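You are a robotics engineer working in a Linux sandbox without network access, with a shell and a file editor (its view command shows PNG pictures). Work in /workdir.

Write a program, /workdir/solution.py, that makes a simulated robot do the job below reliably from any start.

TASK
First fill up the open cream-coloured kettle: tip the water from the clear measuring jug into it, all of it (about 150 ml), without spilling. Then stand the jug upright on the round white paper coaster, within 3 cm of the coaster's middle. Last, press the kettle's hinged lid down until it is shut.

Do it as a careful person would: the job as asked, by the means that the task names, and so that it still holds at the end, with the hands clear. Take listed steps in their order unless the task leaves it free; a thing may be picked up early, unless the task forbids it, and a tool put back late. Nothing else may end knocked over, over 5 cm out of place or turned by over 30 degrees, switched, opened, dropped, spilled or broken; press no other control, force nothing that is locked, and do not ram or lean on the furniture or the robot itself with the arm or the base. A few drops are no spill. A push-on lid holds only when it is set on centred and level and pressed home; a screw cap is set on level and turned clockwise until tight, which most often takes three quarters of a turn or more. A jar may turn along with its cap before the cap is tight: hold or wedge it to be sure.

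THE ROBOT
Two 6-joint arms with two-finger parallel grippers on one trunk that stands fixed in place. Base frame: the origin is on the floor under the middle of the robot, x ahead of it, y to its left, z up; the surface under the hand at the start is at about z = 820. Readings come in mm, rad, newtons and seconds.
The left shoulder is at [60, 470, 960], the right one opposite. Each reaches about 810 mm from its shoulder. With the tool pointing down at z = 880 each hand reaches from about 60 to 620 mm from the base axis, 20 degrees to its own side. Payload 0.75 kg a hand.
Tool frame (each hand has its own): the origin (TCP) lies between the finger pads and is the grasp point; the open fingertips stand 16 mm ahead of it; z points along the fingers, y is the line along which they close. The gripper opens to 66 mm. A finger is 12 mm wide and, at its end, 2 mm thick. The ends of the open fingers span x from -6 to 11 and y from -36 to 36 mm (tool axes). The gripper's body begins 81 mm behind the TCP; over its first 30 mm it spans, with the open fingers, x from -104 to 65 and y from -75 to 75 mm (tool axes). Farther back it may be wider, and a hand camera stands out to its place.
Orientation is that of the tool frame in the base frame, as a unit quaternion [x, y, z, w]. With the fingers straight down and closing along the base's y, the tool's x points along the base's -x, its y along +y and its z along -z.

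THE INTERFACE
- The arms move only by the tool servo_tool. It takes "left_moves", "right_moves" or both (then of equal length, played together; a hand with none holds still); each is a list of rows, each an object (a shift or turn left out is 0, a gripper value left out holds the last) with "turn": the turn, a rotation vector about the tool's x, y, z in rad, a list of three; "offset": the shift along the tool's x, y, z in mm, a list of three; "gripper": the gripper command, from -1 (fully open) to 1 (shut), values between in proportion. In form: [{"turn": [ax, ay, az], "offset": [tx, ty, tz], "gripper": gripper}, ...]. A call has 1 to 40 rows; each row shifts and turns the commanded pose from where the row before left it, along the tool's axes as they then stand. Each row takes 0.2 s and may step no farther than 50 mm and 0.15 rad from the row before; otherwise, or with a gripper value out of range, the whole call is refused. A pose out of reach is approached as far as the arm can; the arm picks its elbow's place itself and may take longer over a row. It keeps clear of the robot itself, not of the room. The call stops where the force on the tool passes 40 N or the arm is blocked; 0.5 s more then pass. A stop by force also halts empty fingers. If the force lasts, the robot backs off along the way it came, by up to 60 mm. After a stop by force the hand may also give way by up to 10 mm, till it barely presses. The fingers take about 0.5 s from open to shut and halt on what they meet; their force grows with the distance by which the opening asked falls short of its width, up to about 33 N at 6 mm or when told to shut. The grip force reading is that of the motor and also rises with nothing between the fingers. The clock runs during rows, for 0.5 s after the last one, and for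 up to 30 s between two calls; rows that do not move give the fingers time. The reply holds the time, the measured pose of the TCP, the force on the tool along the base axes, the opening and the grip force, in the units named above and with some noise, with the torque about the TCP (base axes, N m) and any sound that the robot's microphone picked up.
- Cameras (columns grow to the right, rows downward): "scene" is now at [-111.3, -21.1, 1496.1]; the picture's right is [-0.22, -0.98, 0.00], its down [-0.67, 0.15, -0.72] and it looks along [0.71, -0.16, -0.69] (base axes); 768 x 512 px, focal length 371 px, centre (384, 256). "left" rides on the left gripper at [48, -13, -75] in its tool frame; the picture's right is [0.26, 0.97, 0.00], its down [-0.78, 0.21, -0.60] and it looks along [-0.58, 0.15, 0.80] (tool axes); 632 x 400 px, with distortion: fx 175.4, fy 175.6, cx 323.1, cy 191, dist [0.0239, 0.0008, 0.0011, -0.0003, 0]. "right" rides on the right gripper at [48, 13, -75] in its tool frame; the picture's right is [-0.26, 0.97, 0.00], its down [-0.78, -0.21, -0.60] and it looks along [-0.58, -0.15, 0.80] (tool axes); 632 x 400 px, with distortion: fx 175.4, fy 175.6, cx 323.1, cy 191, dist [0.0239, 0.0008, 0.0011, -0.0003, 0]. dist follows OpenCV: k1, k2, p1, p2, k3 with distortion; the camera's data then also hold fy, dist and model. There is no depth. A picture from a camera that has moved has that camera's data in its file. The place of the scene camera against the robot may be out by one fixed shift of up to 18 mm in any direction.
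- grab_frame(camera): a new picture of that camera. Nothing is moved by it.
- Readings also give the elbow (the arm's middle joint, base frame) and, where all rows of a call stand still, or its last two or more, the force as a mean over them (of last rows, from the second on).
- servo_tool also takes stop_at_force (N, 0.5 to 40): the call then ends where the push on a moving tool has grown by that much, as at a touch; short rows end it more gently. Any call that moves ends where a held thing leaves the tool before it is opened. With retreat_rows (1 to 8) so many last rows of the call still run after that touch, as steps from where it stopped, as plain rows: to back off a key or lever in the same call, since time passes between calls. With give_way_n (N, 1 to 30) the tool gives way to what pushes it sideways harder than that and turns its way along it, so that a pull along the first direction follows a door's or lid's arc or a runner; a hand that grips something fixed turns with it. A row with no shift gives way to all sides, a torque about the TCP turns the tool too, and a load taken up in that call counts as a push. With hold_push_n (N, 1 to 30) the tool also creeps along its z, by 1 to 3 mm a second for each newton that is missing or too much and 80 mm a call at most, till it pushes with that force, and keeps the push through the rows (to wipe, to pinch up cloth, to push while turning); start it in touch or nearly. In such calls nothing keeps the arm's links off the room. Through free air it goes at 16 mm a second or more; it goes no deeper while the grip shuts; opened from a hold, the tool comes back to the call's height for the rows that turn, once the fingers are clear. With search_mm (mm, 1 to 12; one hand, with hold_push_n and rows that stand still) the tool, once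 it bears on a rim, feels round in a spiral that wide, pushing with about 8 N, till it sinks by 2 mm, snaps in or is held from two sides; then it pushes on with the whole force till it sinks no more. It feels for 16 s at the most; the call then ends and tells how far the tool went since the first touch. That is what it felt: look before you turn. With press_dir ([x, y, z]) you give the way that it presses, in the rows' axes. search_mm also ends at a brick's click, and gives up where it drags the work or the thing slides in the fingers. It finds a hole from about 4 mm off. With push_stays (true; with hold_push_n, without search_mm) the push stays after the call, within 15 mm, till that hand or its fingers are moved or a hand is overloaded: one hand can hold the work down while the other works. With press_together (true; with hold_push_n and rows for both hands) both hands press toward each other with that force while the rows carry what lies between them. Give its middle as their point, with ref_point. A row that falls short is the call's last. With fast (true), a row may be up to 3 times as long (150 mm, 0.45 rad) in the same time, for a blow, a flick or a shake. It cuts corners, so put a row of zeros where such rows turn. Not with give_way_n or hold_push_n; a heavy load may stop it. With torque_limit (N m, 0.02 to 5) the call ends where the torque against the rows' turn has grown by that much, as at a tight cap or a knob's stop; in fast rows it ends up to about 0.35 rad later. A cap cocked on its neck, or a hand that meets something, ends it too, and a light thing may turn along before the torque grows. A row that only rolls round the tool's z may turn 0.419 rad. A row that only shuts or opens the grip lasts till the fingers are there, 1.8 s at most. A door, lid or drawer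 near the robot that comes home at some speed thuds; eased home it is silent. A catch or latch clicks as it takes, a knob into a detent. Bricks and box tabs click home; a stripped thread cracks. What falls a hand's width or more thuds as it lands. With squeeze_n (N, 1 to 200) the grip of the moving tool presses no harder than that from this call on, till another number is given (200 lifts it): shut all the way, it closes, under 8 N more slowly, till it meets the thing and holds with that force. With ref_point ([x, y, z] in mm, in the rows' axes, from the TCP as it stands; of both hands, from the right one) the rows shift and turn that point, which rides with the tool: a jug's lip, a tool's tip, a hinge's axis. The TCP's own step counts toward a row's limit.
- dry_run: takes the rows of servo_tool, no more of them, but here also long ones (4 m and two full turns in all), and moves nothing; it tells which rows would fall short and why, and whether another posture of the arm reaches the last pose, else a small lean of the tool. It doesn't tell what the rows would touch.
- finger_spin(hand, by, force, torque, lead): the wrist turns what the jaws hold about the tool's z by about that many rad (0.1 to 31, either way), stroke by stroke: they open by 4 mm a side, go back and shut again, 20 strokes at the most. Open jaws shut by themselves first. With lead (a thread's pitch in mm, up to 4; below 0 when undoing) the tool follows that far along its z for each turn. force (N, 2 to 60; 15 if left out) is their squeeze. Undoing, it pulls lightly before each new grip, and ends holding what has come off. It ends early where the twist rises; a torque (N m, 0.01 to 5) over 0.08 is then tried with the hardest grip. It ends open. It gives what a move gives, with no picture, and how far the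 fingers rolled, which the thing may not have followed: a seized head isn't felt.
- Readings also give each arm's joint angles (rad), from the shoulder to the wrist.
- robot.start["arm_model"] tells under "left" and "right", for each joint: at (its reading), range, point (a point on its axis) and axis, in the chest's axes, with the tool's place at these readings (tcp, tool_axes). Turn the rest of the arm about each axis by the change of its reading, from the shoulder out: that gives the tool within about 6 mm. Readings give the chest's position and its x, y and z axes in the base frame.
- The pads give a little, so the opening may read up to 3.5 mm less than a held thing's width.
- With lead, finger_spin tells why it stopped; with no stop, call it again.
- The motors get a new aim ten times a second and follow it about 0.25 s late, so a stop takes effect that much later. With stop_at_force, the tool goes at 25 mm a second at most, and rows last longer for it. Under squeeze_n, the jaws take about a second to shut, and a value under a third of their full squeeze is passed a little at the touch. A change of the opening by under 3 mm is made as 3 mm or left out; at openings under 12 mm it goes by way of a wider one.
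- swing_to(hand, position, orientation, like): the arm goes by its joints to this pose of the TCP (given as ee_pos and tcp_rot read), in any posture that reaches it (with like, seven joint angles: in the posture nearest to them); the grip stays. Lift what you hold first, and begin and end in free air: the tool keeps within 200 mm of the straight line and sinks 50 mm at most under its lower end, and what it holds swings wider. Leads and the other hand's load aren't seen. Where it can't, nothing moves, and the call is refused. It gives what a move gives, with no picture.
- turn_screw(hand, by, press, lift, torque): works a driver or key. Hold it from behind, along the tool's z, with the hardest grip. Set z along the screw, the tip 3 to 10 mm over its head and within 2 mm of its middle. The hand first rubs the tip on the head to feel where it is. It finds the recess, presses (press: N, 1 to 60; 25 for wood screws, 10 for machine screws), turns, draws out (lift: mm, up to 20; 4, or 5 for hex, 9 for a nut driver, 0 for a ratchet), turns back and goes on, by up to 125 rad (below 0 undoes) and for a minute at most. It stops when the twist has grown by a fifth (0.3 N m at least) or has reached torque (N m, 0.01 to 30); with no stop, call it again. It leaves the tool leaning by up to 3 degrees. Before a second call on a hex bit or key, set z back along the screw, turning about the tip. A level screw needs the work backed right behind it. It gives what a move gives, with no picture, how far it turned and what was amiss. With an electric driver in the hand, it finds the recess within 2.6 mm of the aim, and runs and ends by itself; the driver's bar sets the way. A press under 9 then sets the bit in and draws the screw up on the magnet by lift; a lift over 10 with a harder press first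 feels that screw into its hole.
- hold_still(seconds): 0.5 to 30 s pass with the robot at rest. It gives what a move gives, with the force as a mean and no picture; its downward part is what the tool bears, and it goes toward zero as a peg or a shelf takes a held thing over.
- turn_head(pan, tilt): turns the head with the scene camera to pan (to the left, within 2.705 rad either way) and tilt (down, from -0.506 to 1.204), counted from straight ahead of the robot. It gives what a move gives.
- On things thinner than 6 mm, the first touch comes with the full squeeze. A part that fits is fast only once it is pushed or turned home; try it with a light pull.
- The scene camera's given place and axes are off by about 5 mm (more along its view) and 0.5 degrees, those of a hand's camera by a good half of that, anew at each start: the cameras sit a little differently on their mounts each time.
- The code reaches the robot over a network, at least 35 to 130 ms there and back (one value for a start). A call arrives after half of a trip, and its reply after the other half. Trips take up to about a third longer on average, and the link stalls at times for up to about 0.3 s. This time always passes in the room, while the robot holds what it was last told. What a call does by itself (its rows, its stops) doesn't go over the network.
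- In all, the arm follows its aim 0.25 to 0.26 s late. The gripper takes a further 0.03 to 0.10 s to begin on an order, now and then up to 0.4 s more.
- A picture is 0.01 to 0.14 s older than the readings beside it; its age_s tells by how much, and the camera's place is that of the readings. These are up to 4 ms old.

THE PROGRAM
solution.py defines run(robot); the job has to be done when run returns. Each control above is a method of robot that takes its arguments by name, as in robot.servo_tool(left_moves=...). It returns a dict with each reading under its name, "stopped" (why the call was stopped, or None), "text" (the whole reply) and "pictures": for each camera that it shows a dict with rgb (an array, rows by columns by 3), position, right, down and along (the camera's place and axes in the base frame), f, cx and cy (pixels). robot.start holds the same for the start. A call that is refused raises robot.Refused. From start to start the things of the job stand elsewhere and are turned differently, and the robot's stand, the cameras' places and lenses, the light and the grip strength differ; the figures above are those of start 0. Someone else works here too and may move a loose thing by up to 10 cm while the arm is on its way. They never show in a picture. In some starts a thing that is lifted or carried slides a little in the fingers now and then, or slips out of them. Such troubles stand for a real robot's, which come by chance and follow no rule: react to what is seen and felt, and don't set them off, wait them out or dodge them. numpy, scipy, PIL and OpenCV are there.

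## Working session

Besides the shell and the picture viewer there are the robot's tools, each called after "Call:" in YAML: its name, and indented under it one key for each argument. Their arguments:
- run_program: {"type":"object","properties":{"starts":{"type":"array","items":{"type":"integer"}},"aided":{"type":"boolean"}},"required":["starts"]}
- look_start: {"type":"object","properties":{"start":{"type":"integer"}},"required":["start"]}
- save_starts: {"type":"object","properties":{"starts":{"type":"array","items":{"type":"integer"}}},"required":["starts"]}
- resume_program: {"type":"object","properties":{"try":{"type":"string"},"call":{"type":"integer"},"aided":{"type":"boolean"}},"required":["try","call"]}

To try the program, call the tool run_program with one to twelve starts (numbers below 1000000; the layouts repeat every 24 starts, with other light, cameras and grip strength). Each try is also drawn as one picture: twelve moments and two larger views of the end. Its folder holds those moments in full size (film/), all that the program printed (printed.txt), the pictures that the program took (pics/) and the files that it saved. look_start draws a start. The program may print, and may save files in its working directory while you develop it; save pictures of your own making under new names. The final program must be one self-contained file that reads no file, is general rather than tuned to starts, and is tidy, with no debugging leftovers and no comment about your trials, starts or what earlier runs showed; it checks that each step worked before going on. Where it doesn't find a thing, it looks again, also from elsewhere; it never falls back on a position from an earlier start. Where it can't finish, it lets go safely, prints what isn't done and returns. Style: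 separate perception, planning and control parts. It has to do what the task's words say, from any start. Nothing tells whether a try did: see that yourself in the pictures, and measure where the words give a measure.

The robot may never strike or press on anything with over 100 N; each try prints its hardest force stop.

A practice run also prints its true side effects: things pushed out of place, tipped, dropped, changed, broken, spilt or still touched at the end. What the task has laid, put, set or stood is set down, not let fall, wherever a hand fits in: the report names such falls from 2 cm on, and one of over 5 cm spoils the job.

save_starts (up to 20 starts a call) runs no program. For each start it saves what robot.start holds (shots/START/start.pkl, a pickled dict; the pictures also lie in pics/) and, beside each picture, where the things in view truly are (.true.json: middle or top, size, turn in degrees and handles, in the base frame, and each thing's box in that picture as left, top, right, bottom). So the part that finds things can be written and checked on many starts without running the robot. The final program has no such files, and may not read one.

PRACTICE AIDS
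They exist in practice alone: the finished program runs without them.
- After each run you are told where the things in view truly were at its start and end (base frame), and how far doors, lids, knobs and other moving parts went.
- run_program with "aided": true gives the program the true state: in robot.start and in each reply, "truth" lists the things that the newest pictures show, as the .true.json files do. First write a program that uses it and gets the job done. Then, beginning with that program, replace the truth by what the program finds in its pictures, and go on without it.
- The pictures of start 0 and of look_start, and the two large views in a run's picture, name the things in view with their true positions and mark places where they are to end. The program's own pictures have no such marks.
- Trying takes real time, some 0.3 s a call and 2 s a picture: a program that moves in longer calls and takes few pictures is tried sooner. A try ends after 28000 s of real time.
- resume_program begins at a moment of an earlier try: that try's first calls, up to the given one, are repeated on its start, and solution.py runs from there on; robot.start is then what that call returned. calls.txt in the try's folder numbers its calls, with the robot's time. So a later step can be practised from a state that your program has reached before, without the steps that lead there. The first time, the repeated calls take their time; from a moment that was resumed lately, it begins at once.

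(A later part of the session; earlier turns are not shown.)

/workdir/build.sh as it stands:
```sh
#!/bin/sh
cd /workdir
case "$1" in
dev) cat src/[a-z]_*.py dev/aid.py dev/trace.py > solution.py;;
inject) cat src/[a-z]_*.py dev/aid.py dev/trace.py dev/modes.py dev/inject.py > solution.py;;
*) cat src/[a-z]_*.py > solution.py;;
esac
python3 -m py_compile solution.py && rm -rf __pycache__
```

```bash
cd /workdir && cat src/e_ctrl.py && cat dev/trace.py dev/aid.py && ./build.sh dev
```

```text
# ======================================================================================
# Control
# ======================================================================================

# How far the shoulder hangs below its aim while it rises and while it sinks, in rad for each mm of reach.
RISING_LAG, SINKING_LAG = 7.5e-5, 1e-5
STRETCHED_RATE = 0.15       # rad a second, of shoulder and elbow
# How far the readings tend to be off: by each joint, by the like in like postures, and by the same shift in all.
JOINT_DOUBT = np.array([0.6, 0.3, 0.3, 2.0, 1.0, 3.0]) * DEG
LOCAL_DOUBT = np.repeat([5.0, 2 * DEG], 3)
COMMON_DOUBT = np.repeat([9.0, 0.0], 3)


class Trouble(Exception):
    """A step did not work."""


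class Slipped(Trouble):
    """The jug has left the hand."""


def resample(hand, path, speed, spin):
    """Poses 0.2 s apart along a path, starting and ending gently.

    A stretched arm goes slowly, or the friction of its joints would read as a blow."""
    steps = untwist(inverse(path[:-1]) @ path[1:])
    q, _, span = posture(hand, path)
    stretch = np.clip((np.maximum(span[:-1], span[1:]) - 480) / 70, 0, 1)
    seconds = np.maximum.reduce([norm(steps[:, :3]) / speed, norm(steps[:, 3:]) / spin,
                                 stretch * np.abs(np.diff(q[:, 1:3], axis=0)).max(1) / STRETCHED_RATE])
    effort = np.r_[0, np.cumsum(seconds + 1e-6)]
    count = int(np.ceil(effort[-1] / 0.2)) + 2
    pace = np.minimum(np.minimum(np.arange(1, count + 1), np.arange(count, 0, -1)), 3)
    at = np.interp(np.cumsum(pace) / pace.sum() * effort[-1], effort, np.arange(len(path)))
    index = np.minimum(at.astype(int), len(path) - 2)
    return path[index] @ twist(steps[index] * (at - index)[:, None])


def likely_error(hand, sightings, q):
    """The error of the tool's reading in the posture q, by Gaussian regression on (posture, error) pairs."""
    def effects(posture_now):
        tool = tool_pose(hand, posture_now)
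        return np.transpose([gap_between(tool, bent) for bent in tool_pose(hand, posture_now + np.diag(JOINT_DOUBT))])

    def covariance(a, b):
        return effects(a) @ effects(b).T + np.diag(LOCAL_DOUBT ** 2 * np.exp(-norm(a - b) / 1.2) + COMMON_DOUBT ** 2)

    postures, errors = zip(*sightings)
    among = np.block([[covariance(a, b) for b in postures] for a in postures])
    noise = np.diag(np.tile(0.3 * LOCAL_DOUBT, len(postures)) ** 2)
    return np.hstack([covariance(q, b) for b in postures]) @ np.linalg.solve(among + noise, np.concatenate(errors))


class Rig:
    """The robot's arms, head and cameras.

    A soft arm trails its aim (the lag), and its tool lies somewhat off its reading (the error, which pictures tell)."""

    def __init__(self, robot):
        self.robot, self.state = robot, robot.start
        self.aim = {hand: self.reading(hand) for hand in HANDS}
        self.home = dict(self.aim)
        self.error = {hand: np.zeros(6) for hand in HANDS}
        self.sightings = {hand: [] for hand in HANDS}
        self.clicks = 0

    def reading(self, hand):
        pose = shift(self.state[hand + "_ee_pos"])
        pose[:3, :3] = Rotation.from_quat(self.state[hand + "_tcp_rot"]).as_matrix()
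        return pose

    def tool(self, hand):
        return nudged(self.reading(hand), self.error[hand])

    def believe(self, hand, tool):
        self.error[hand], q = gap_between(self.reading(hand), tool), posture(hand, self.reading(hand))[0]
        self.sightings[hand] = [pair for pair in self.sightings[hand] if norm(pair[0] - q) > 0.4] + [(q, self.error[hand])]

    def lag(self, hand):
        return gap_between(self.reading(hand), self.aim[hand])

    def width(self, hand):
        return self.state[hand + "_grip_width"]

    def picture(self, camera):
        return self.robot.grab_frame(camera=camera)["pictures"][camera]

    def wait(self, seconds):
        self.state = self.robot.hold_still(seconds=seconds)

    def turn_head(self, pan, tilt):
        self.state = self.robot.turn_head(pan=pan, tilt=tilt)

    def play(self, hand, aims, opening=None, **options):
        """Send aims, one a row; raises Trouble where the arm is stopped."""
        for first in range(0, len(aims), 40):
            part = aims[first:first + 40]
            steps = untwist(inverse(np.concatenate([self.aim[hand][None], part[:-1]])) @ part)
            rows = [{"offset": step[:3].tolist(), "turn": step[3:].tolist()} for step in steps]
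            if opening is not None:
                rows[0]["gripper"] = float(np.clip(1 - opening / 33, -1, 1))
            try:
                self.state = self.robot.servo_tool(**{hand + "_moves": rows}, **options)
            except self.robot.Refused as why:
                raise Trouble(f"a move of the {hand} arm was refused: {why}")
            self.clicks += "click" in self.state["text"]
            fell_short = "out of reach" in self.state["text"]
            self.aim[hand] = self.reading(hand) if fell_short or self.state["stopped"] else part[-1]
            if self.state["stopped"]:
                raise (Slipped if "left the tool" in self.state["stopped"] else Trouble)(self.state["stopped"])
            if fell_short:
                return

    def follow(self, hand, path, speed, spin, fine=True, opening=None):
        """Lead the tool from where it is along the path.

        The aims allow for the shoulder's friction. A fine move keeps the lag and the error that the arm has now;
        on any other they fade to what is to be expected at the end."""
        path = np.concatenate([self.tool(hand)[None], np.reshape(path, (-1, 4, 4))])
        poses = np.concatenate([path[:1], resample(hand, path, speed, spin), path[-1:]])
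        error = self.error[hand]
        if self.sightings[hand] and not fine:
            self.error[hand] = likely_error(hand, self.sightings[hand], posture(hand, path[-1])[0])
        poses = nudged(poses, -np.linspace(error, self.error[hand], len(poses)))
        shoulder = posture(hand, poses)[0][:, 1]
        now = posture(hand, self.aim[hand])[0][1] - shoulder[0]
        leads = [now, now]
        for change, reach in zip(np.diff(shoulder), norm((place(poses[1:]) - SHOULDER[hand])[:, :2])):
            rising, sinking = -RISING_LAG * reach, -SINKING_LAG * reach
            if fine:
                rising, sinking = min(rising, now), max(sinking, min(now, 0.005))
            leads.append(leads[-1] if abs(change) < 3e-4 else rising if change < 0 else sinking)
        rest = gap_between(about_shoulder(hand, poses[0], now), self.aim[hand])
        share = np.linspace(1, fine, len(poses))[1:, None]
        aims = about_shoulder(hand, poses[1:], np.convolve(leads, np.ones(3) / 3, "valid"))
        self.play(hand, nudged(aims, share * rest), opening)

    def miss(self, hand, goal):
        """How far the tool is from the goal; a turn counts by what it does 100 mm away."""
        return norm(gap_between(self.tool(hand), goal) * [1, 1, 1, 100, 100, 100])

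    def reach(self, hand, goal, within, tries=3):
        """Move straight to a goal near by, correcting the aim until the tool is there."""
        for _ in range(tries):
            if self.miss(hand, goal) > within:
                self.follow(hand, goal, 60, 0.3)

    def step_down(self, hand, by):
        """Lower the aim, so that the tool sinks or presses harder. Returns how far it sank."""
        before = place(self.reading(hand))[2]
        self.play(hand, blend(self.aim[hand], shift(-by * UP) @ self.aim[hand], 2))
        return before - place(self.reading(hand))[2]

    def set_fingers(self, hand, opening):
        self.play(hand, np.array([self.aim[hand]] * 4), opening)


# ---- development tracing (not part of the final program)
_run=run; _S={}
import builtins
def print(*a):
    if 'out' not in _S: _S['out']=open('trace.txt','w')
    builtins.print(*a,file=_S['out'],flush=True)
    if not str(a[0]).startswith((' ','[')): builtins.print(*a)
_vi=View.__init__
def _vinit(self,picture):
    _vi(self,picture)
    self.src=next(((i,c) for i in range(len(_S['spy'].log)-1,-1,-1) for c,p in (_S['spy'].log[i][3].get('pictures') or {}).items() if p is picture),None)
View.__init__=_vinit
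def _pv(v): return (v.src,v.pose.copy(),np.packbits(v.clear))
def _d6(v): return rr(np.asarray(v)*[1,1,1,57.3,57.3,57.3],1)
def _wrap(cls,name,before=None,after=None):
    f=getattr(cls,name)
    def g(self,*a,**k):
        if before: before(self,*a,**k)
        r=f(self,*a,**k)
        if after: after(self,r,*a,**k)
        return r
    setattr(cls,name,g)
def _n(): return len(_S['spy'].log)-1
def _pose(P): return None if P is None else rr(np.r_[place(P)[:2],heading(P)/DEG])
for _m in ('fetch_jug','fill_kettle','stand_jug_on_coaster','shut_lid','reach_for_jug','take','put','touch_down','steer_in','post_observer','press_lid','clear_hands','give_up','look_for_coaster','pour','put_aside','carry','travel','withdraw'):
    def _b(self,*a,_m=_m,**k):
        ex=''
        if _m!='travel': _S['spy'].tag=_m
        if _m=='take': ex=a[0]+' g%s'%[i for i,g in enumerate(HANDLE_GRIPS+RIM_GRIPS) if g is a[1]]
        if _m=='put': ex=_pose(a[0])
        if _m=='pour': ex=(rr(wrap(a[0].azimuth-heading(self.world.kettle))/DEG),rr(a[0].lip),rr(a[0].margin))
        if _m=='travel':
            if self.rig.miss(a[0],a[1])<25: return
            ex=(a[0],rr(place(a[1])),rr(a[1][:3,2],2))
        print(f'[{_n()} t{self.rig.state["clock"]}] {_m}',ex)
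    if hasattr(Job,_m): _wrap(Job,_m,_b)
def _af(self,r,hand,path,*a,**k):
    goal=np.reshape(path,(-1,4,4))[-1]
    print(f'      {_n()} follow {hand} err',_d6(gap_between(goal,self.tool(hand))),'lag',rr(self.lag(hand)[:3]),'F',rr(self.state[hand+'_contact_force']),'w',self.width(hand))
_wrap(Rig,'follow',None,_af)
def _ap(self,r,hand,aims,*a,**k):
    if len(aims)<=4 and _S['spy'].tag in('touch_down','press_lid','withdraw','steer_in','take'): print(f'      {_n()} play {hand} z {place(self.tool(hand))[2]:.1f} lag',rr(self.lag(hand)[:3]),'F',rr(self.state[hand+'_contact_force']),'w',self.width(hand))
_wrap(Rig,'play',None,_ap)
_locate=locate
def locate(views,looks,pose,pivot,doubt,solids=(),landmarks=()):
    _S['depth']=_S.get('depth',0)+1; f=_locate(views,looks,pose,pivot,doubt,solids,landmarks); _S['depth']-=1
    if _S['depth']: return f
    p=inverse(pose)@shift(pivot)
    w=_S['job'].world
    _S.setdefault('fits',[]).append(dict(n=_n(),tag=_S['spy'].tag,views=[_pv(v) for v in views],what='jug' if looks is JUG_LOOKS else 'kettle',pose=pose,pivot=pivot,doubt=doubt,solids=len(solids),kettle=w.kettle,opening=w.opening,found=f.pose,q=f.quality))
    print(f'      {_n()} locate {"jug" if looks is JUG_LOOKS else "kettle"} x{len(views)} q{f.quality:.2f}',_d6(gap_between(pose@p,f.pose@p)))
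    return f
_lr=lid_raised
def lid_raised(v,k):
    q=_lr(v,k); print('      lid_raised %.2f'%q); return q
def _truth(self,*a,**k):
    spy=_S['spy']; j=spy.truth('measuring jug')
    if j is None or self.holder is None: return
    Jb=self.held_jug(); Jt=true_jug(j,Jb); Kt=true_kettle(spy.truth('kettle')); K=self.world.kettle
    if spy.tag in('pour','carry','travel','post_observer') and lean(Jb)>0.5:
        lb,lt=(apply(inverse(k)@J,JUG_LIP[None])[0] for k,J in((K,Jb),(Kt,Jt)))
        print('        TRUE lip',rr(lt),'believed',rr(lb),'tip',rr(lean(Jt)/DEG),rr(lean(Jb)/DEG))
    else: print('        TRUE jug-belief',_d6(gap_between(Jb,Jt)),'z',rr(place(Jt)[2]-820,1),'tilt',rr(lean(Jt)/DEG))
_wrap(Job,'watch_held_jug',None,_truth)
def _cg(self,r):
    print('        grip',_d6(untwist(self.grip.pose)*[1,1,1,0,0,0])[:3],'w',self.rig.width(self.holder)); _truth(self)
_wrap(Job,'check_grip',None,_cg)
def _up(self,r,*a,**k):
    spy=_S['spy']; out=''
    if spy.truth('kettle'):
        c=spy.truth('right coaster'); out=('TRUE',_pose(true_kettle(spy.truth('kettle'))),_pose(true_jug(spy.truth('measuring jug'))),c and rr(c['top'][:2]))
    print(f'    {_n()} world K',_pose(self.kettle),'J',_pose(self.jug),'C',_pose(self.coaster),'CHANGED' if r else '',*out)
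def _bu(self,view,held_jug=None,*a,**k):
    _S.setdefault('fits',[]).append(dict(n=_n(),tag=_S['spy'].tag,what='world',views=[_pv(view)],held=held_jug,state={k:v for k,v in self.__dict__.items() if k!='failed_moves'}))
_wrap(World,'update',_bu,_up)
_wrap(Job,'__init__',lambda self,*a:_S.update(job=self))
def run(robot):
    _S['spy']=spy=Spy(robot)
    try: _run(spy)
    finally:
        spy.save(); pickle.dump(_S.get('fits'),open('fits.pkl','wb'))
import pickle
class Spy:
    """Records every call, for offline work."""
    def __init__(s,robot):
        s.r=robot; s.start=robot.start; s.Refused=robot.Refused; s.log=[('start','',{},robot.start)]; s.tag=''
    def __getattr__(s,n):
        def f(**k):
            d=getattr(s.r,n)(**k); s.log.append((n,s.tag,k,d))
            if 'clock' in d:
                extra=[l for l in d['text'].split('\n') if not l.startswith(('left_','right_','chest','head','clock','left joints','right joints'))]
                if extra or d['stopped']: print('     NOTE',len(s.log)-1,d['stopped'],extra)
            return d
        return f
    def truth(s,name,fresh=False):
        for n,t,k,d in s.log[::-1]:
            for x in (d.get('truth') or []):
                if x['name']==name: return x
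            if fresh and d.get('truth'): return None
    def save(s): pickle.dump(s.log,open('log.pkl','wb'))
def true_kettle(k): return standing(*k['centre'][:2],k['yaw']*DEG+np.pi,820)@shift([31.5,0,0])
def true_jug(j,guess=None):
    c,h=np.array(j['centre']),np.array(j['handles'][0])
    if guess is None: return standing(c[0],c[1],j['yaw']*DEG+np.pi,c[2]-72.5)@shift([11.5,0,0])
    from scipy.optimize import least_squares
    def P(v): return nudged(guess,np.r_[0,0,0,v])
    def f(v):
        R=P(v)[:3,:3]
        yaw=np.arctan2(-R[1,0],-R[0,0])
        return np.r_[R@[-80,0,7.5]-(h-c),(np.arccos(R[2,2])/DEG-j['tilt'])*1.5,wrap(yaw-j['yaw']*DEG)/DEG*np.hypot(R[0,0],R[1,0])*1.5,v*3]
    J=P(least_squares(f,np.zeros(3)).x); J[:3,3]=c-J[:3,:3]@[-11.5,0,72.5]; return J
def rr(v,n=0): return np.round(np.asarray(v,float),n).tolist()

def lean(pose):
    return np.arccos(np.clip(pose[..., 2, 2], -1, 1))
```

Call:
run_program:
  starts: [321,323]
  aided: true

```text
start 321: the program ran to its end; ended at 152 s after 76 calls; force stops 0; side effects: none; picture: runs/022_start321/film.png
truly, at the start (base frame, mm): measuring jug middle [404.0, 164.0, 892.0], turned -90.0 degrees; kettle middle [342.0, -118.0, 918.0], turned -50.0 degrees; kettle lid middle [357.0, -134.0, 1076.0], turned to 81.8 degrees (shut 0.0, open 82.0); cleaning cloth middle [347.0, 398.0, 823.0], its own corners [[237.0, 513.0, 823.0], [231.0, 295.0, 823.0], [451.0, 288.0, 823.0], [457.0, 506.0, 823.0]], 100% lying open; mug middle [530.0, 490.0, 867.0], turned -20.0 degrees; mirror cloth middle [347.0, 658.0, 823.0], its own corners [[237.0, 773.0, 823.0], [230.0, 556.0, 823.0], [450.0, 548.0, 823.0], [457.0, 765.0, 823.0]], 100% lying open; kettle switch middle [284.0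, -199.0, 842.0], turned to 0.0 degrees (shut 0.0, open 14.0); spent reed middle [650.0, -452.0, 917.0], turned -90.0 degrees
truly, at the end (base frame, mm): measuring jug middle [558.0, 249.0, 893.0], turned -161.0 degrees; kettle middle [342.0, -118.0, 918.0], turned -50.0 degrees; kettle lid middle [325.0, -96.0, 1019.0], turned to -0.0 degrees (shut 0.0, open 82.0); cleaning cloth middle [347.0, 398.0, 823.0], its own corners [[237.0, 513.0, 823.0], [231.0, 295.0, 823.0], [451.0, 288.0, 823.0], [457.0, 506.0, 823.0]], 100% lying open; mug middle [530.0, 490.0, 867.0], turned -20.0 degrees; mirror cloth middle [347.0, 658.0, 823.0], its own corners [[237.0, 773.0, 823.0], [230.0, 556.0, 823.0], [450.0, 548.0, 823.0], [457.0, 765.0, 823.0]], 100% lying open; kettle switch middle [284.0, -199.0, 842.0], turned to 0.0 degrees (shut 0.0, open 14.0); spent reed middle [650.0, -452.0, 917.0], turned -90.0 degrees
truly, parts that move: kettle lid turns from 0 (shut) to 82 (open) degrees: 81.8 at the start, -0 to 81.8 on the way, -0 at the end; kettle switch turns from 0 (shut) to 14 (open) degrees: 0 at the start, 0 to 0 on the way, 0 at the end; small spray bottle trigger turns from 0 (shut) to 20 (open) degrees: -0 at the start, -0 to -0 on the way, -0 at the end; top linen drawer slides from 0 (shut) to 360 (open) mm: 0 at the start, 0 to 0 on the way, 0 at the end; hair dryer switch slides from 0 (shut) to 16 (open) mm: -0 at the start, -0 to -0 on the way, -0 at the end; make-up mirror arm turns from 0 (shut) to 60 (open) degrees: 60 at the start, 60 to 60 on the way, 60 at the end; make-up mirror turns from 0 (shut) to 35 (open) degrees: -0 at the start, -0 to -0 on the way, -0 at the end
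Done: fill the kettle
Done: stand the jug on the coaster
Done: shut the lid
Done: see that the jug is still on the coaster

start 323: the program ran to its end; ended at 265 s after 163 calls; force stops 0; side effects: kettle was pushed out of place; picture: runs/022_start323/film.png
truly, at the start (base frame, mm): measuring jug middle [285.0, 65.0, 892.0], turned -90.0 degrees; kettle middle [306.0, -190.0, 918.0], turned -5.0 degrees; right coaster top [555.0, 167.0, 820.0], turned 98.0 degrees; kettle lid middle [328.0, -191.0, 1076.0], turned to 81.8 degrees (shut 0.0, open 82.0); mirror cloth middle [347.0, 558.0, 823.0], its own corners [[237.0, 673.0, 823.0], [230.0, 456.0, 823.0], [450.0, 448.0, 823.0], [457.0, 665.0, 823.0]], 100% lying open; mug middle [530.0, 390.0, 867.0], turned -20.0 degrees; cleaning cloth middle [347.0, 298.0, 823.0], its own corners [[237.0, 413.0, 823.0], [231.0, 195.0, 823.0], [451.0, 188.0, 823.0], [457.0, 406.0, 823.0]], 100% lying open; kettle switch middle [322.0, -288.0, 842.0], turned to 0.0 degrees (shut 0.0, open 14.0)
truly, at the end (base frame, mm): measuring jug middle [545.0, 161.0, 893.0], turned -171.0 degrees; kettle middle [336.0, -194.0, 918.0], turned 39.0 degrees; kettle lid middle [313.0, -211.0, 1019.0], turned to -0.0 degrees (shut 0.0, open 82.0); mirror cloth middle [347.0, 558.0, 823.0], its own corners [[237.0, 673.0, 823.0], [230.0, 456.0, 823.0], [450.0, 448.0, 823.0], [457.0, 665.0, 823.0]], 100% lying open; kettle switch middle [415.0, -255.0, 842.0], turned to 0.0 degrees (shut 0.0, open 14.0); cleaning cloth middle [347.0, 298.0, 823.0], its own corners [[237.0, 413.0, 823.0], [231.0, 195.0, 823.0], [451.0, 188.0, 823.0], [457.0, 406.0, 823.0]], 100% lying open; mug middle [530.0, 390.0,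 867.0], turned -20.0 degrees
truly, parts that move: kettle lid turns from 0 (shut) to 82 (open) degrees: 81.8 at the start, -0 to 82 on the way, -0 at the end; kettle switch turns from 0 (shut) to 14 (open) degrees: 0 at the start, 0 to 0 on the way, 0 at the end; top linen drawer slides from 0 (shut) to 360 (open) mm: 0 at the start, 0 to 0 on the way, 0 at the end; small spray bottle trigger turns from 0 (shut) to 20 (open) degrees: -0 at the start, -0 to -0 on the way, -0 at the end; make-up mirror arm turns from 0 (shut) to 60 (open) degrees: 60 at the start, 60 to 60 on the way, 60 at the end; make-up mirror turns from 0 (shut) to 35 (open) degrees: -0 at the start, -0 to -0 on the way, -0 at the end; hair dryer switch slides from 0 (shut) to 16 (open) mm: -0 at the start, -0 to -0 on the way, -0 at the end
Done: fill the kettle
Done: stand the jug on the coaster
Done: shut the lid
Done: see that the jug is still on the coaster
```

```bash
cd /workdir && grep -v "follow\|locate\|grip \|TRUE jug\|TRUE lip\| play" runs/022_start323/trace.txt | cut -c1-230
```

```text
[0 t0.0] fill_kettle 
    1 world K [291.0, -183.0, 174.0] J [305.0, 85.0, 91.0] C [574.0, 174.0, 0.0] CHANGED TRUE [275.0, -187.0, 175.0] [285.0, 76.0, 90.0] [555.0, 167.0]
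      lid_raised 0.63
[1 t0.0] fetch_jug 
[1 t0.0] reach_for_jug 
[1 t0.0] travel ('left', [249.0, -9.0, 923.0], [1.0, 0.01, -0.03])
    3 world K [291.0, -183.0, 174.0] J [304.0, 83.0, 95.0] C [574.0, 174.0, 0.0]  TRUE [275.0, -187.0, 175.0] [284.0, 75.0, 94.0] [555.0, 167.0]
[4 t8.8] take left g[0]
[4 t8.8] steer_in 
    17 world K [291.0, -183.0, 174.0] J None C [573.0, 174.0, 0.0]  TRUE [275.0, -187.0, 175.0] [271.0, 75.0, 101.0] [555.0, 167.0]
[17 t22.9] pour (-180.0, [15.0, -5.0, 239.0], 30.0)
[17 t22.9] carry 
    20 world K [291.0, -183.0, 174.0] J None C [573.0, 174.0, 0.0]  TRUE [275.0, -187.0, 175.0] [192.0, -108.0, 1.0] [555.0, 167.0]
[20 t31.2] post_observer 
[20 t31.2] travel ('right', [184.0, -354.0, 1045.0], [0.55, 0.64, -0.53])
     NOTE 21 None ["right hand out of reach, approached as far as the arm can: row 27 (row 27: the arm would meet the robot's body; short by 6.0 mm and 0.052 rad)"]
    22 world K [291.0, -183.0, 174.0] J None C [573.0, 174.0, 0.0]  TRUE [275.0, -187.0, 175.0] [192.0, -109.0, 1.0] [555.0, 167.0]
    26 world K [291.0, -183.0, 174.0] J None C [573.0, 174.0, 0.0]  TRUE [275.0, -187.0, 175.0] [162.0, -173.0, -11.0] [555.0, 167.0]
    30 world K [291.0, -183.0, 174.0] J None C [573.0, 174.0, 0.0]  TRUE [275.0, -187.0, 175.0] [156.0, -171.0, -14.0] [555.0, 167.0]
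    34 world K [291.0, -183.0, 174.0] J None C [573.0, 174.0, 0.0]  TRUE [275.0, -187.0, 175.0] [171.0, -173.0, -17.0] [555.0, 167.0]
    38 world K [291.0, -183.0, 174.0] J None C [573.0, 174.0, 0.0]  TRUE [275.0, -187.0, 175.0] [179.0, -177.0, -30.0] [555.0, 167.0]
    42 world K [291.0, -183.0, 174.0] J None C [573.0, 174.0, 0.0]  TRUE [275.0, -187.0, 175.0] [184.0, -183.0, -106.0] [555.0, 167.0]
    46 world K [291.0, -183.0, 174.0] J None C [575.0, 172.0, 0.0]  TRUE [275.0, -187.0, 175.0] [199.0, -173.0, -168.0] [555.0, 167.0]
[48 t83.0] travel ('right', [307.0, -285.0, 1223.0], [-0.01, -0.01, -1.0])
     NOTE 49 None ['right hand out of reach, approached as far as the arm can: row 5 (row 5: joint 5 at its end (1 is at the shoulder); short by 23.0 mm and 0.07 rad)']
Done: fill the kettle
[50 t84.6] travel ('right', [307.0, -285.0, 1223.0], [-0.01, -0.01, -1.0])
     NOTE 51 None ['right hand out of reach, approached as far as the arm can: row 1 (row 1: joint 5 at its end (1 is at the shoulder); short by 4.0 mm and 0.035 rad)']
[51 t85.7] stand_jug_on_coaster 
    52 world K [291.0, -183.0, 174.0] J None C [575.0, 172.0, 0.0]  TRUE [275.0, -187.0, 175.0] [170.0, -161.0, -3.0] [555.0, 167.0]
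[52 t85.7] put [575.0, 172.0, 10.0]
[52 t85.7] carry 
    55 world K [291.0, -183.0, 174.0] J None C [575.0, 172.0, 0.0]  TRUE [275.0, -187.0, 175.0] [568.0, 178.0, 12.0] [555.0, 167.0]
[58 t98.8] touch_down 
[60 t101.5] withdraw 
[62 t105.5] travel ('left', [300.0, 470.0, 1158.0], [-0.01, -0.0, -1.0])
[63 t112.2] travel ('right', [307.0, -285.0, 1223.0], [-0.01, -0.01, -1.0])
     NOTE 64 None ['right hand out of reach, approached as far as the arm can: row 1 (row 1: joint 5 at its end (1 is at the shoulder); short by 5.0 mm and 0.035 rad)']
[64 t113.1] withdraw 
[64 t113.1] travel ('right', [307.0, -285.0, 1223.0], [-0.01, -0.01, -1.0])
     NOTE 65 None ['right hand out of reach, approached as far as the arm can: row 1 (row 1: joint 5 at its end (1 is at the shoulder); short by 5.0 mm and 0.035 rad)']
[65 t113.9] stand_jug_on_coaster 
    66 world K [291.0, -183.0, 174.0] J [598.0, 178.0, 11.0] C [575.0, 172.0, 0.0] CHANGED TRUE [275.0, -187.0, 175.0] [569.0, 169.0, 11.0] [555.0, 167.0]
[66 t113.9] look_for_coaster 
[66 t113.9] fetch_jug 
[66 t113.9] reach_for_jug 
[66 t113.9] travel ('right', [307.0, -285.0, 1223.0], [-0.01, -0.01, -1.0])
     NOTE 67 None ['right hand out of reach, approached as far as the arm can: row 1 (row 1: joint 5 at its end (1 is at the shoulder); short by 5.0 mm and 0.035 rad)']
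[67 t115.8] travel ('left', [485.0, 272.0, 1003.0], [0.19, -0.96, -0.21])
    69 world K [291.0, -183.0, 174.0] J [598.0, 178.0, 11.0] C [575.0, 172.0, 0.0]  TRUE [275.0, -187.0, 175.0] [569.0, 169.0, 11.0] [555.0, 167.0]
[70 t120.7] take left g[1]
[70 t120.7] steer_in 
[82 t136.1] put [575.0, 172.0, 10.0]
[82 t136.1] carry 
    85 world K [291.0, -183.0, 174.0] J None C [575.0, 172.0, 0.0]  TRUE [275.0, -187.0, 175.0] [550.0, 169.0, 12.0] [555.0, 167.0]
[87 t142.2] touch_down 
[90 t146.5] withdraw 
[92 t151.3] travel ('left', [300.0, 470.0, 1158.0], [-0.01, -0.0, -1.0])
[93 t157.0] travel ('right', [307.0, -285.0, 1223.0], [-0.01, -0.01, -1.0])
     NOTE 94 None ['right hand out of reach, approached as far as the arm can: row 1 (row 1: joint 5 at its end (1 is at the shoulder); short by 5.0 mm and 0.035 rad)']
[94 t157.8] withdraw 
[94 t157.8] travel ('right', [307.0, -285.0, 1223.0], [-0.01, -0.01, -1.0])
     NOTE 95 None ['right hand out of reach, approached as far as the arm can: row 1 (row 1: joint 5 at its end (1 is at the shoulder); short by 5.0 mm and 0.035 rad)']
[95 t158.7] stand_jug_on_coaster 
    96 world K [291.0, -183.0, 174.0] J [582.0, 170.0, 10.0] C [575.0, 172.0, 0.0]  TRUE [275.0, -187.0, 175.0] [556.0, 163.0, 9.0] [555.0, 167.0]
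[96 t158.7] look_for_coaster 
Done: stand the jug on the coaster
[96 t158.7] withdraw 
[96 t158.7] travel ('right', [307.0, -285.0, 1223.0], [-0.01, -0.01, -1.0])
     NOTE 97 None ['right hand out of reach, approached as far as the arm can: row 1 (row 1: joint 5 at its end (1 is at the shoulder); short by 6.0 mm and 0.035 rad)']
[97 t160.1] shut_lid 
    98 world K [291.0, -183.0, 174.0] J [583.0, 171.0, 10.0] C [575.0, 172.0, 0.0]  TRUE [275.0, -187.0, 175.0] [556.0, 163.0, 9.0] [555.0, 167.0]
      lid_raised 0.62
[98 t160.1] travel ('right', [416.0, -307.0, 979.0], [-0.6, 0.6, -0.52])
     NOTE 99 None ['right hand out of reach, approached as far as the arm can: row 1 (row 1: joint 5 at its end (1 is at the shoulder); short by 6.0 mm and 0.035 rad)']
    100 world K [291.0, -183.0, 174.0] J [583.0, 171.0, 10.0] C [575.0, 172.0, 0.0]  TRUE [275.0, -187.0, 175.0] [556.0, 163.0, 9.0] [555.0, 167.0]
[101 t162.0] travel ('right', [384.0, -225.0, 1153.0], [-0.15, 0.15, -0.98])
     NOTE 102 None ['right hand out of reach, approached as far as the arm can: row 1 (row 1: joint 5 at its end (1 is at the shoulder); short by 4.0 mm and 0.017 rad)']
    103 world K [291.0, -183.0, 174.0] J [583.0, 170.0, 10.0] C [575.0, 172.0, 0.0]  TRUE [275.0, -187.0, 175.0] [556.0, 163.0, 9.0] [555.0, 167.0]
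     NOTE 104 None ['right hand out of reach, approached as far as the arm can: row 2 (row 2: joint 5 at its end (1 is at the shoulder); short by 8.0 mm and 0.035 rad)']
     NOTE 105 None ['right hand out of reach, approached as far as the arm can: row 2 (row 2: joint 5 at its end (1 is at the shoulder); short by 8.0 mm and 0.035 rad)']
     NOTE 106 None ['right hand out of reach, approached as far as the arm can: row 2 (row 2: joint 5 at its end (1 is at the shoulder); short by 5.0 mm and 0.017 rad)']
[106 t168.3] press_lid 
     NOTE 107 None ['right hand out of reach, approached as far as the arm can: row 2 (row 2: joint 5 at its end (1 is at the shoulder); short by 5.0 mm and 0.017 rad)']
     NOTE 108 None ['right hand out of reach, approached as far as the arm can: row 2 (row 2: joint 5 at its end (1 is at the shoulder); short by 6.0 mm and 0.035 rad)']
     NOTE 121 None ['right hand out of reach, approached as far as the arm can: row 2 (row 2: joint 5 at its end (1 is at the shoulder); short by 6.0 mm and 0.035 rad)']
[121 t183.3] travel ('right', [307.0, -285.0, 1223.0], [-0.01, -0.01, -1.0])
     NOTE 122 None ['right hand out of reach, approached as far as the arm can: row 4 (row 4: joint 5 at its end (1 is at the shoulder); short by 21.0 mm and 0.087 rad)']
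[122 t185.1] withdraw 
[122 t185.1] travel ('right', [307.0, -285.0, 1223.0], [-0.01, -0.01, -1.0])
     NOTE 123 None ["right hand out of reach, approached as far as the arm can: row 3 (row 3: the arm can't take that pose from this posture; short by 16.0 mm and 0.087 rad)"]
[123 t186.6] shut_lid 
    124 world K [291.0, -183.0, 174.0] J [583.0, 171.0, 10.0] C [575.0, 172.0, 0.0]  TRUE [275.0, -187.0, 175.0] [556.0, 163.0, 9.0] [555.0, 167.0]
      lid_raised 0.63
[124 t186.6] travel ('right', [416.0, -307.0, 979.0], [-0.6, 0.6, -0.52])
     NOTE 125 None ["right hand out of reach, approached as far as the arm can: row 1 (row 1: the arm can't take that pose from this posture; short by 5.0 mm and 0.035 rad)"]
    126 world K [291.0, -183.0, 174.0] J [583.0, 170.0, 10.0] C [575.0, 172.0, 0.0]  TRUE [275.0, -187.0, 175.0] [556.0, 163.0, 9.0] [555.0, 167.0]
[127 t188.7] travel ('right', [384.0, -225.0, 1153.0], [-0.15, 0.15, -0.98])
     NOTE 128 None ["right hand out of reach, approached as far as the arm can: row 1 (row 1: the arm can't take that pose from this posture; short by 4.0 mm and 0.035 rad)"]
    129 world K [291.0, -183.0, 174.0] J [582.0, 170.0, 10.0] C [575.0, 172.0, 0.0]  TRUE [275.0, -187.0, 175.0] [556.0, 163.0, 9.0] [555.0, 167.0]
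     NOTE 130 None ['right hand out of reach, approached as far as the arm can: row 2 (row 2: joint 5 at its end (1 is at the shoulder); short by 5.0 mm and 0.035 rad)']
     NOTE 131 None ['right hand out of reach, approached as far as the arm can: row 2 (row 2: joint 5 at its end (1 is at the shoulder); short by 5.0 mm and 0.017 rad)']
     NOTE 132 None ['right hand out of reach, approached as far as the arm can: row 2 (row 2: joint 5 at its end (1 is at the shoulder); short by 6.0 mm and 0.035 rad)']
[132 t194.8] press_lid 
[148 t223.2] travel ('right', [307.0, -285.0, 1223.0], [-0.01, -0.01, -1.0])
[149 t229.3] withdraw 
[149 t229.3] shut_lid 
    150 world K [327.0, -211.0, -141.0] J [583.0, 170.0, 10.0] C [575.0, 172.0, 0.0] CHANGED TRUE [312.0, -214.0, -141.0] [556.0, 163.0, 9.0] [555.0, 167.0]
      lid_raised 0.44
[150 t229.3] travel ('right', [350.0, -297.0, 1180.0], [-0.08, 0.31, -0.95])
    152 world K [327.0, -211.0, -141.0] J [583.0, 170.0, 10.0] C [575.0, 172.0, 0.0]  TRUE [312.0, -214.0, -141.0] [556.0, 163.0, 9.0] [555.0, 167.0]
[153 t236.2] travel ('right', [420.0, -179.0, 1153.0], [-0.05, 0.2, -0.98])
    155 world K [327.0, -211.0, -141.0] J [583.0, 170.0, 10.0] C [575.0, 172.0, 0.0]  TRUE [312.0, -214.0, -141.0] [556.0, 163.0, 9.0] [555.0, 167.0]
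[157 t249.8] press_lid 
     NOTE 159 None ['heard: click']
[160 t258.8] travel ('right', [307.0, -285.0, 1223.0], [-0.01, -0.01, -1.0])
    162 world K [327.0, -210.0, -142.0] J [583.0, 170.0, 10.0] C [575.0, 172.0, 0.0]  TRUE [312.0, -214.0, -141.0] [556.0, 163.0, 9.0] [555.0, 167.0]
      lid_raised 0.31
Done: shut the lid
[162 t264.3] withdraw 
[162 t264.3] stand_jug_on_coaster 
    163 world K [327.0, -210.0, -142.0] J [583.0, 171.0, 10.0] C [575.0, 172.0, 0.0]  TRUE [312.0, -214.0, -141.0] [556.0, 163.0, 9.0] [555.0, 167.0]
[163 t264.3] look_for_coaster 
Done: see that the jug is still on the coaster
```

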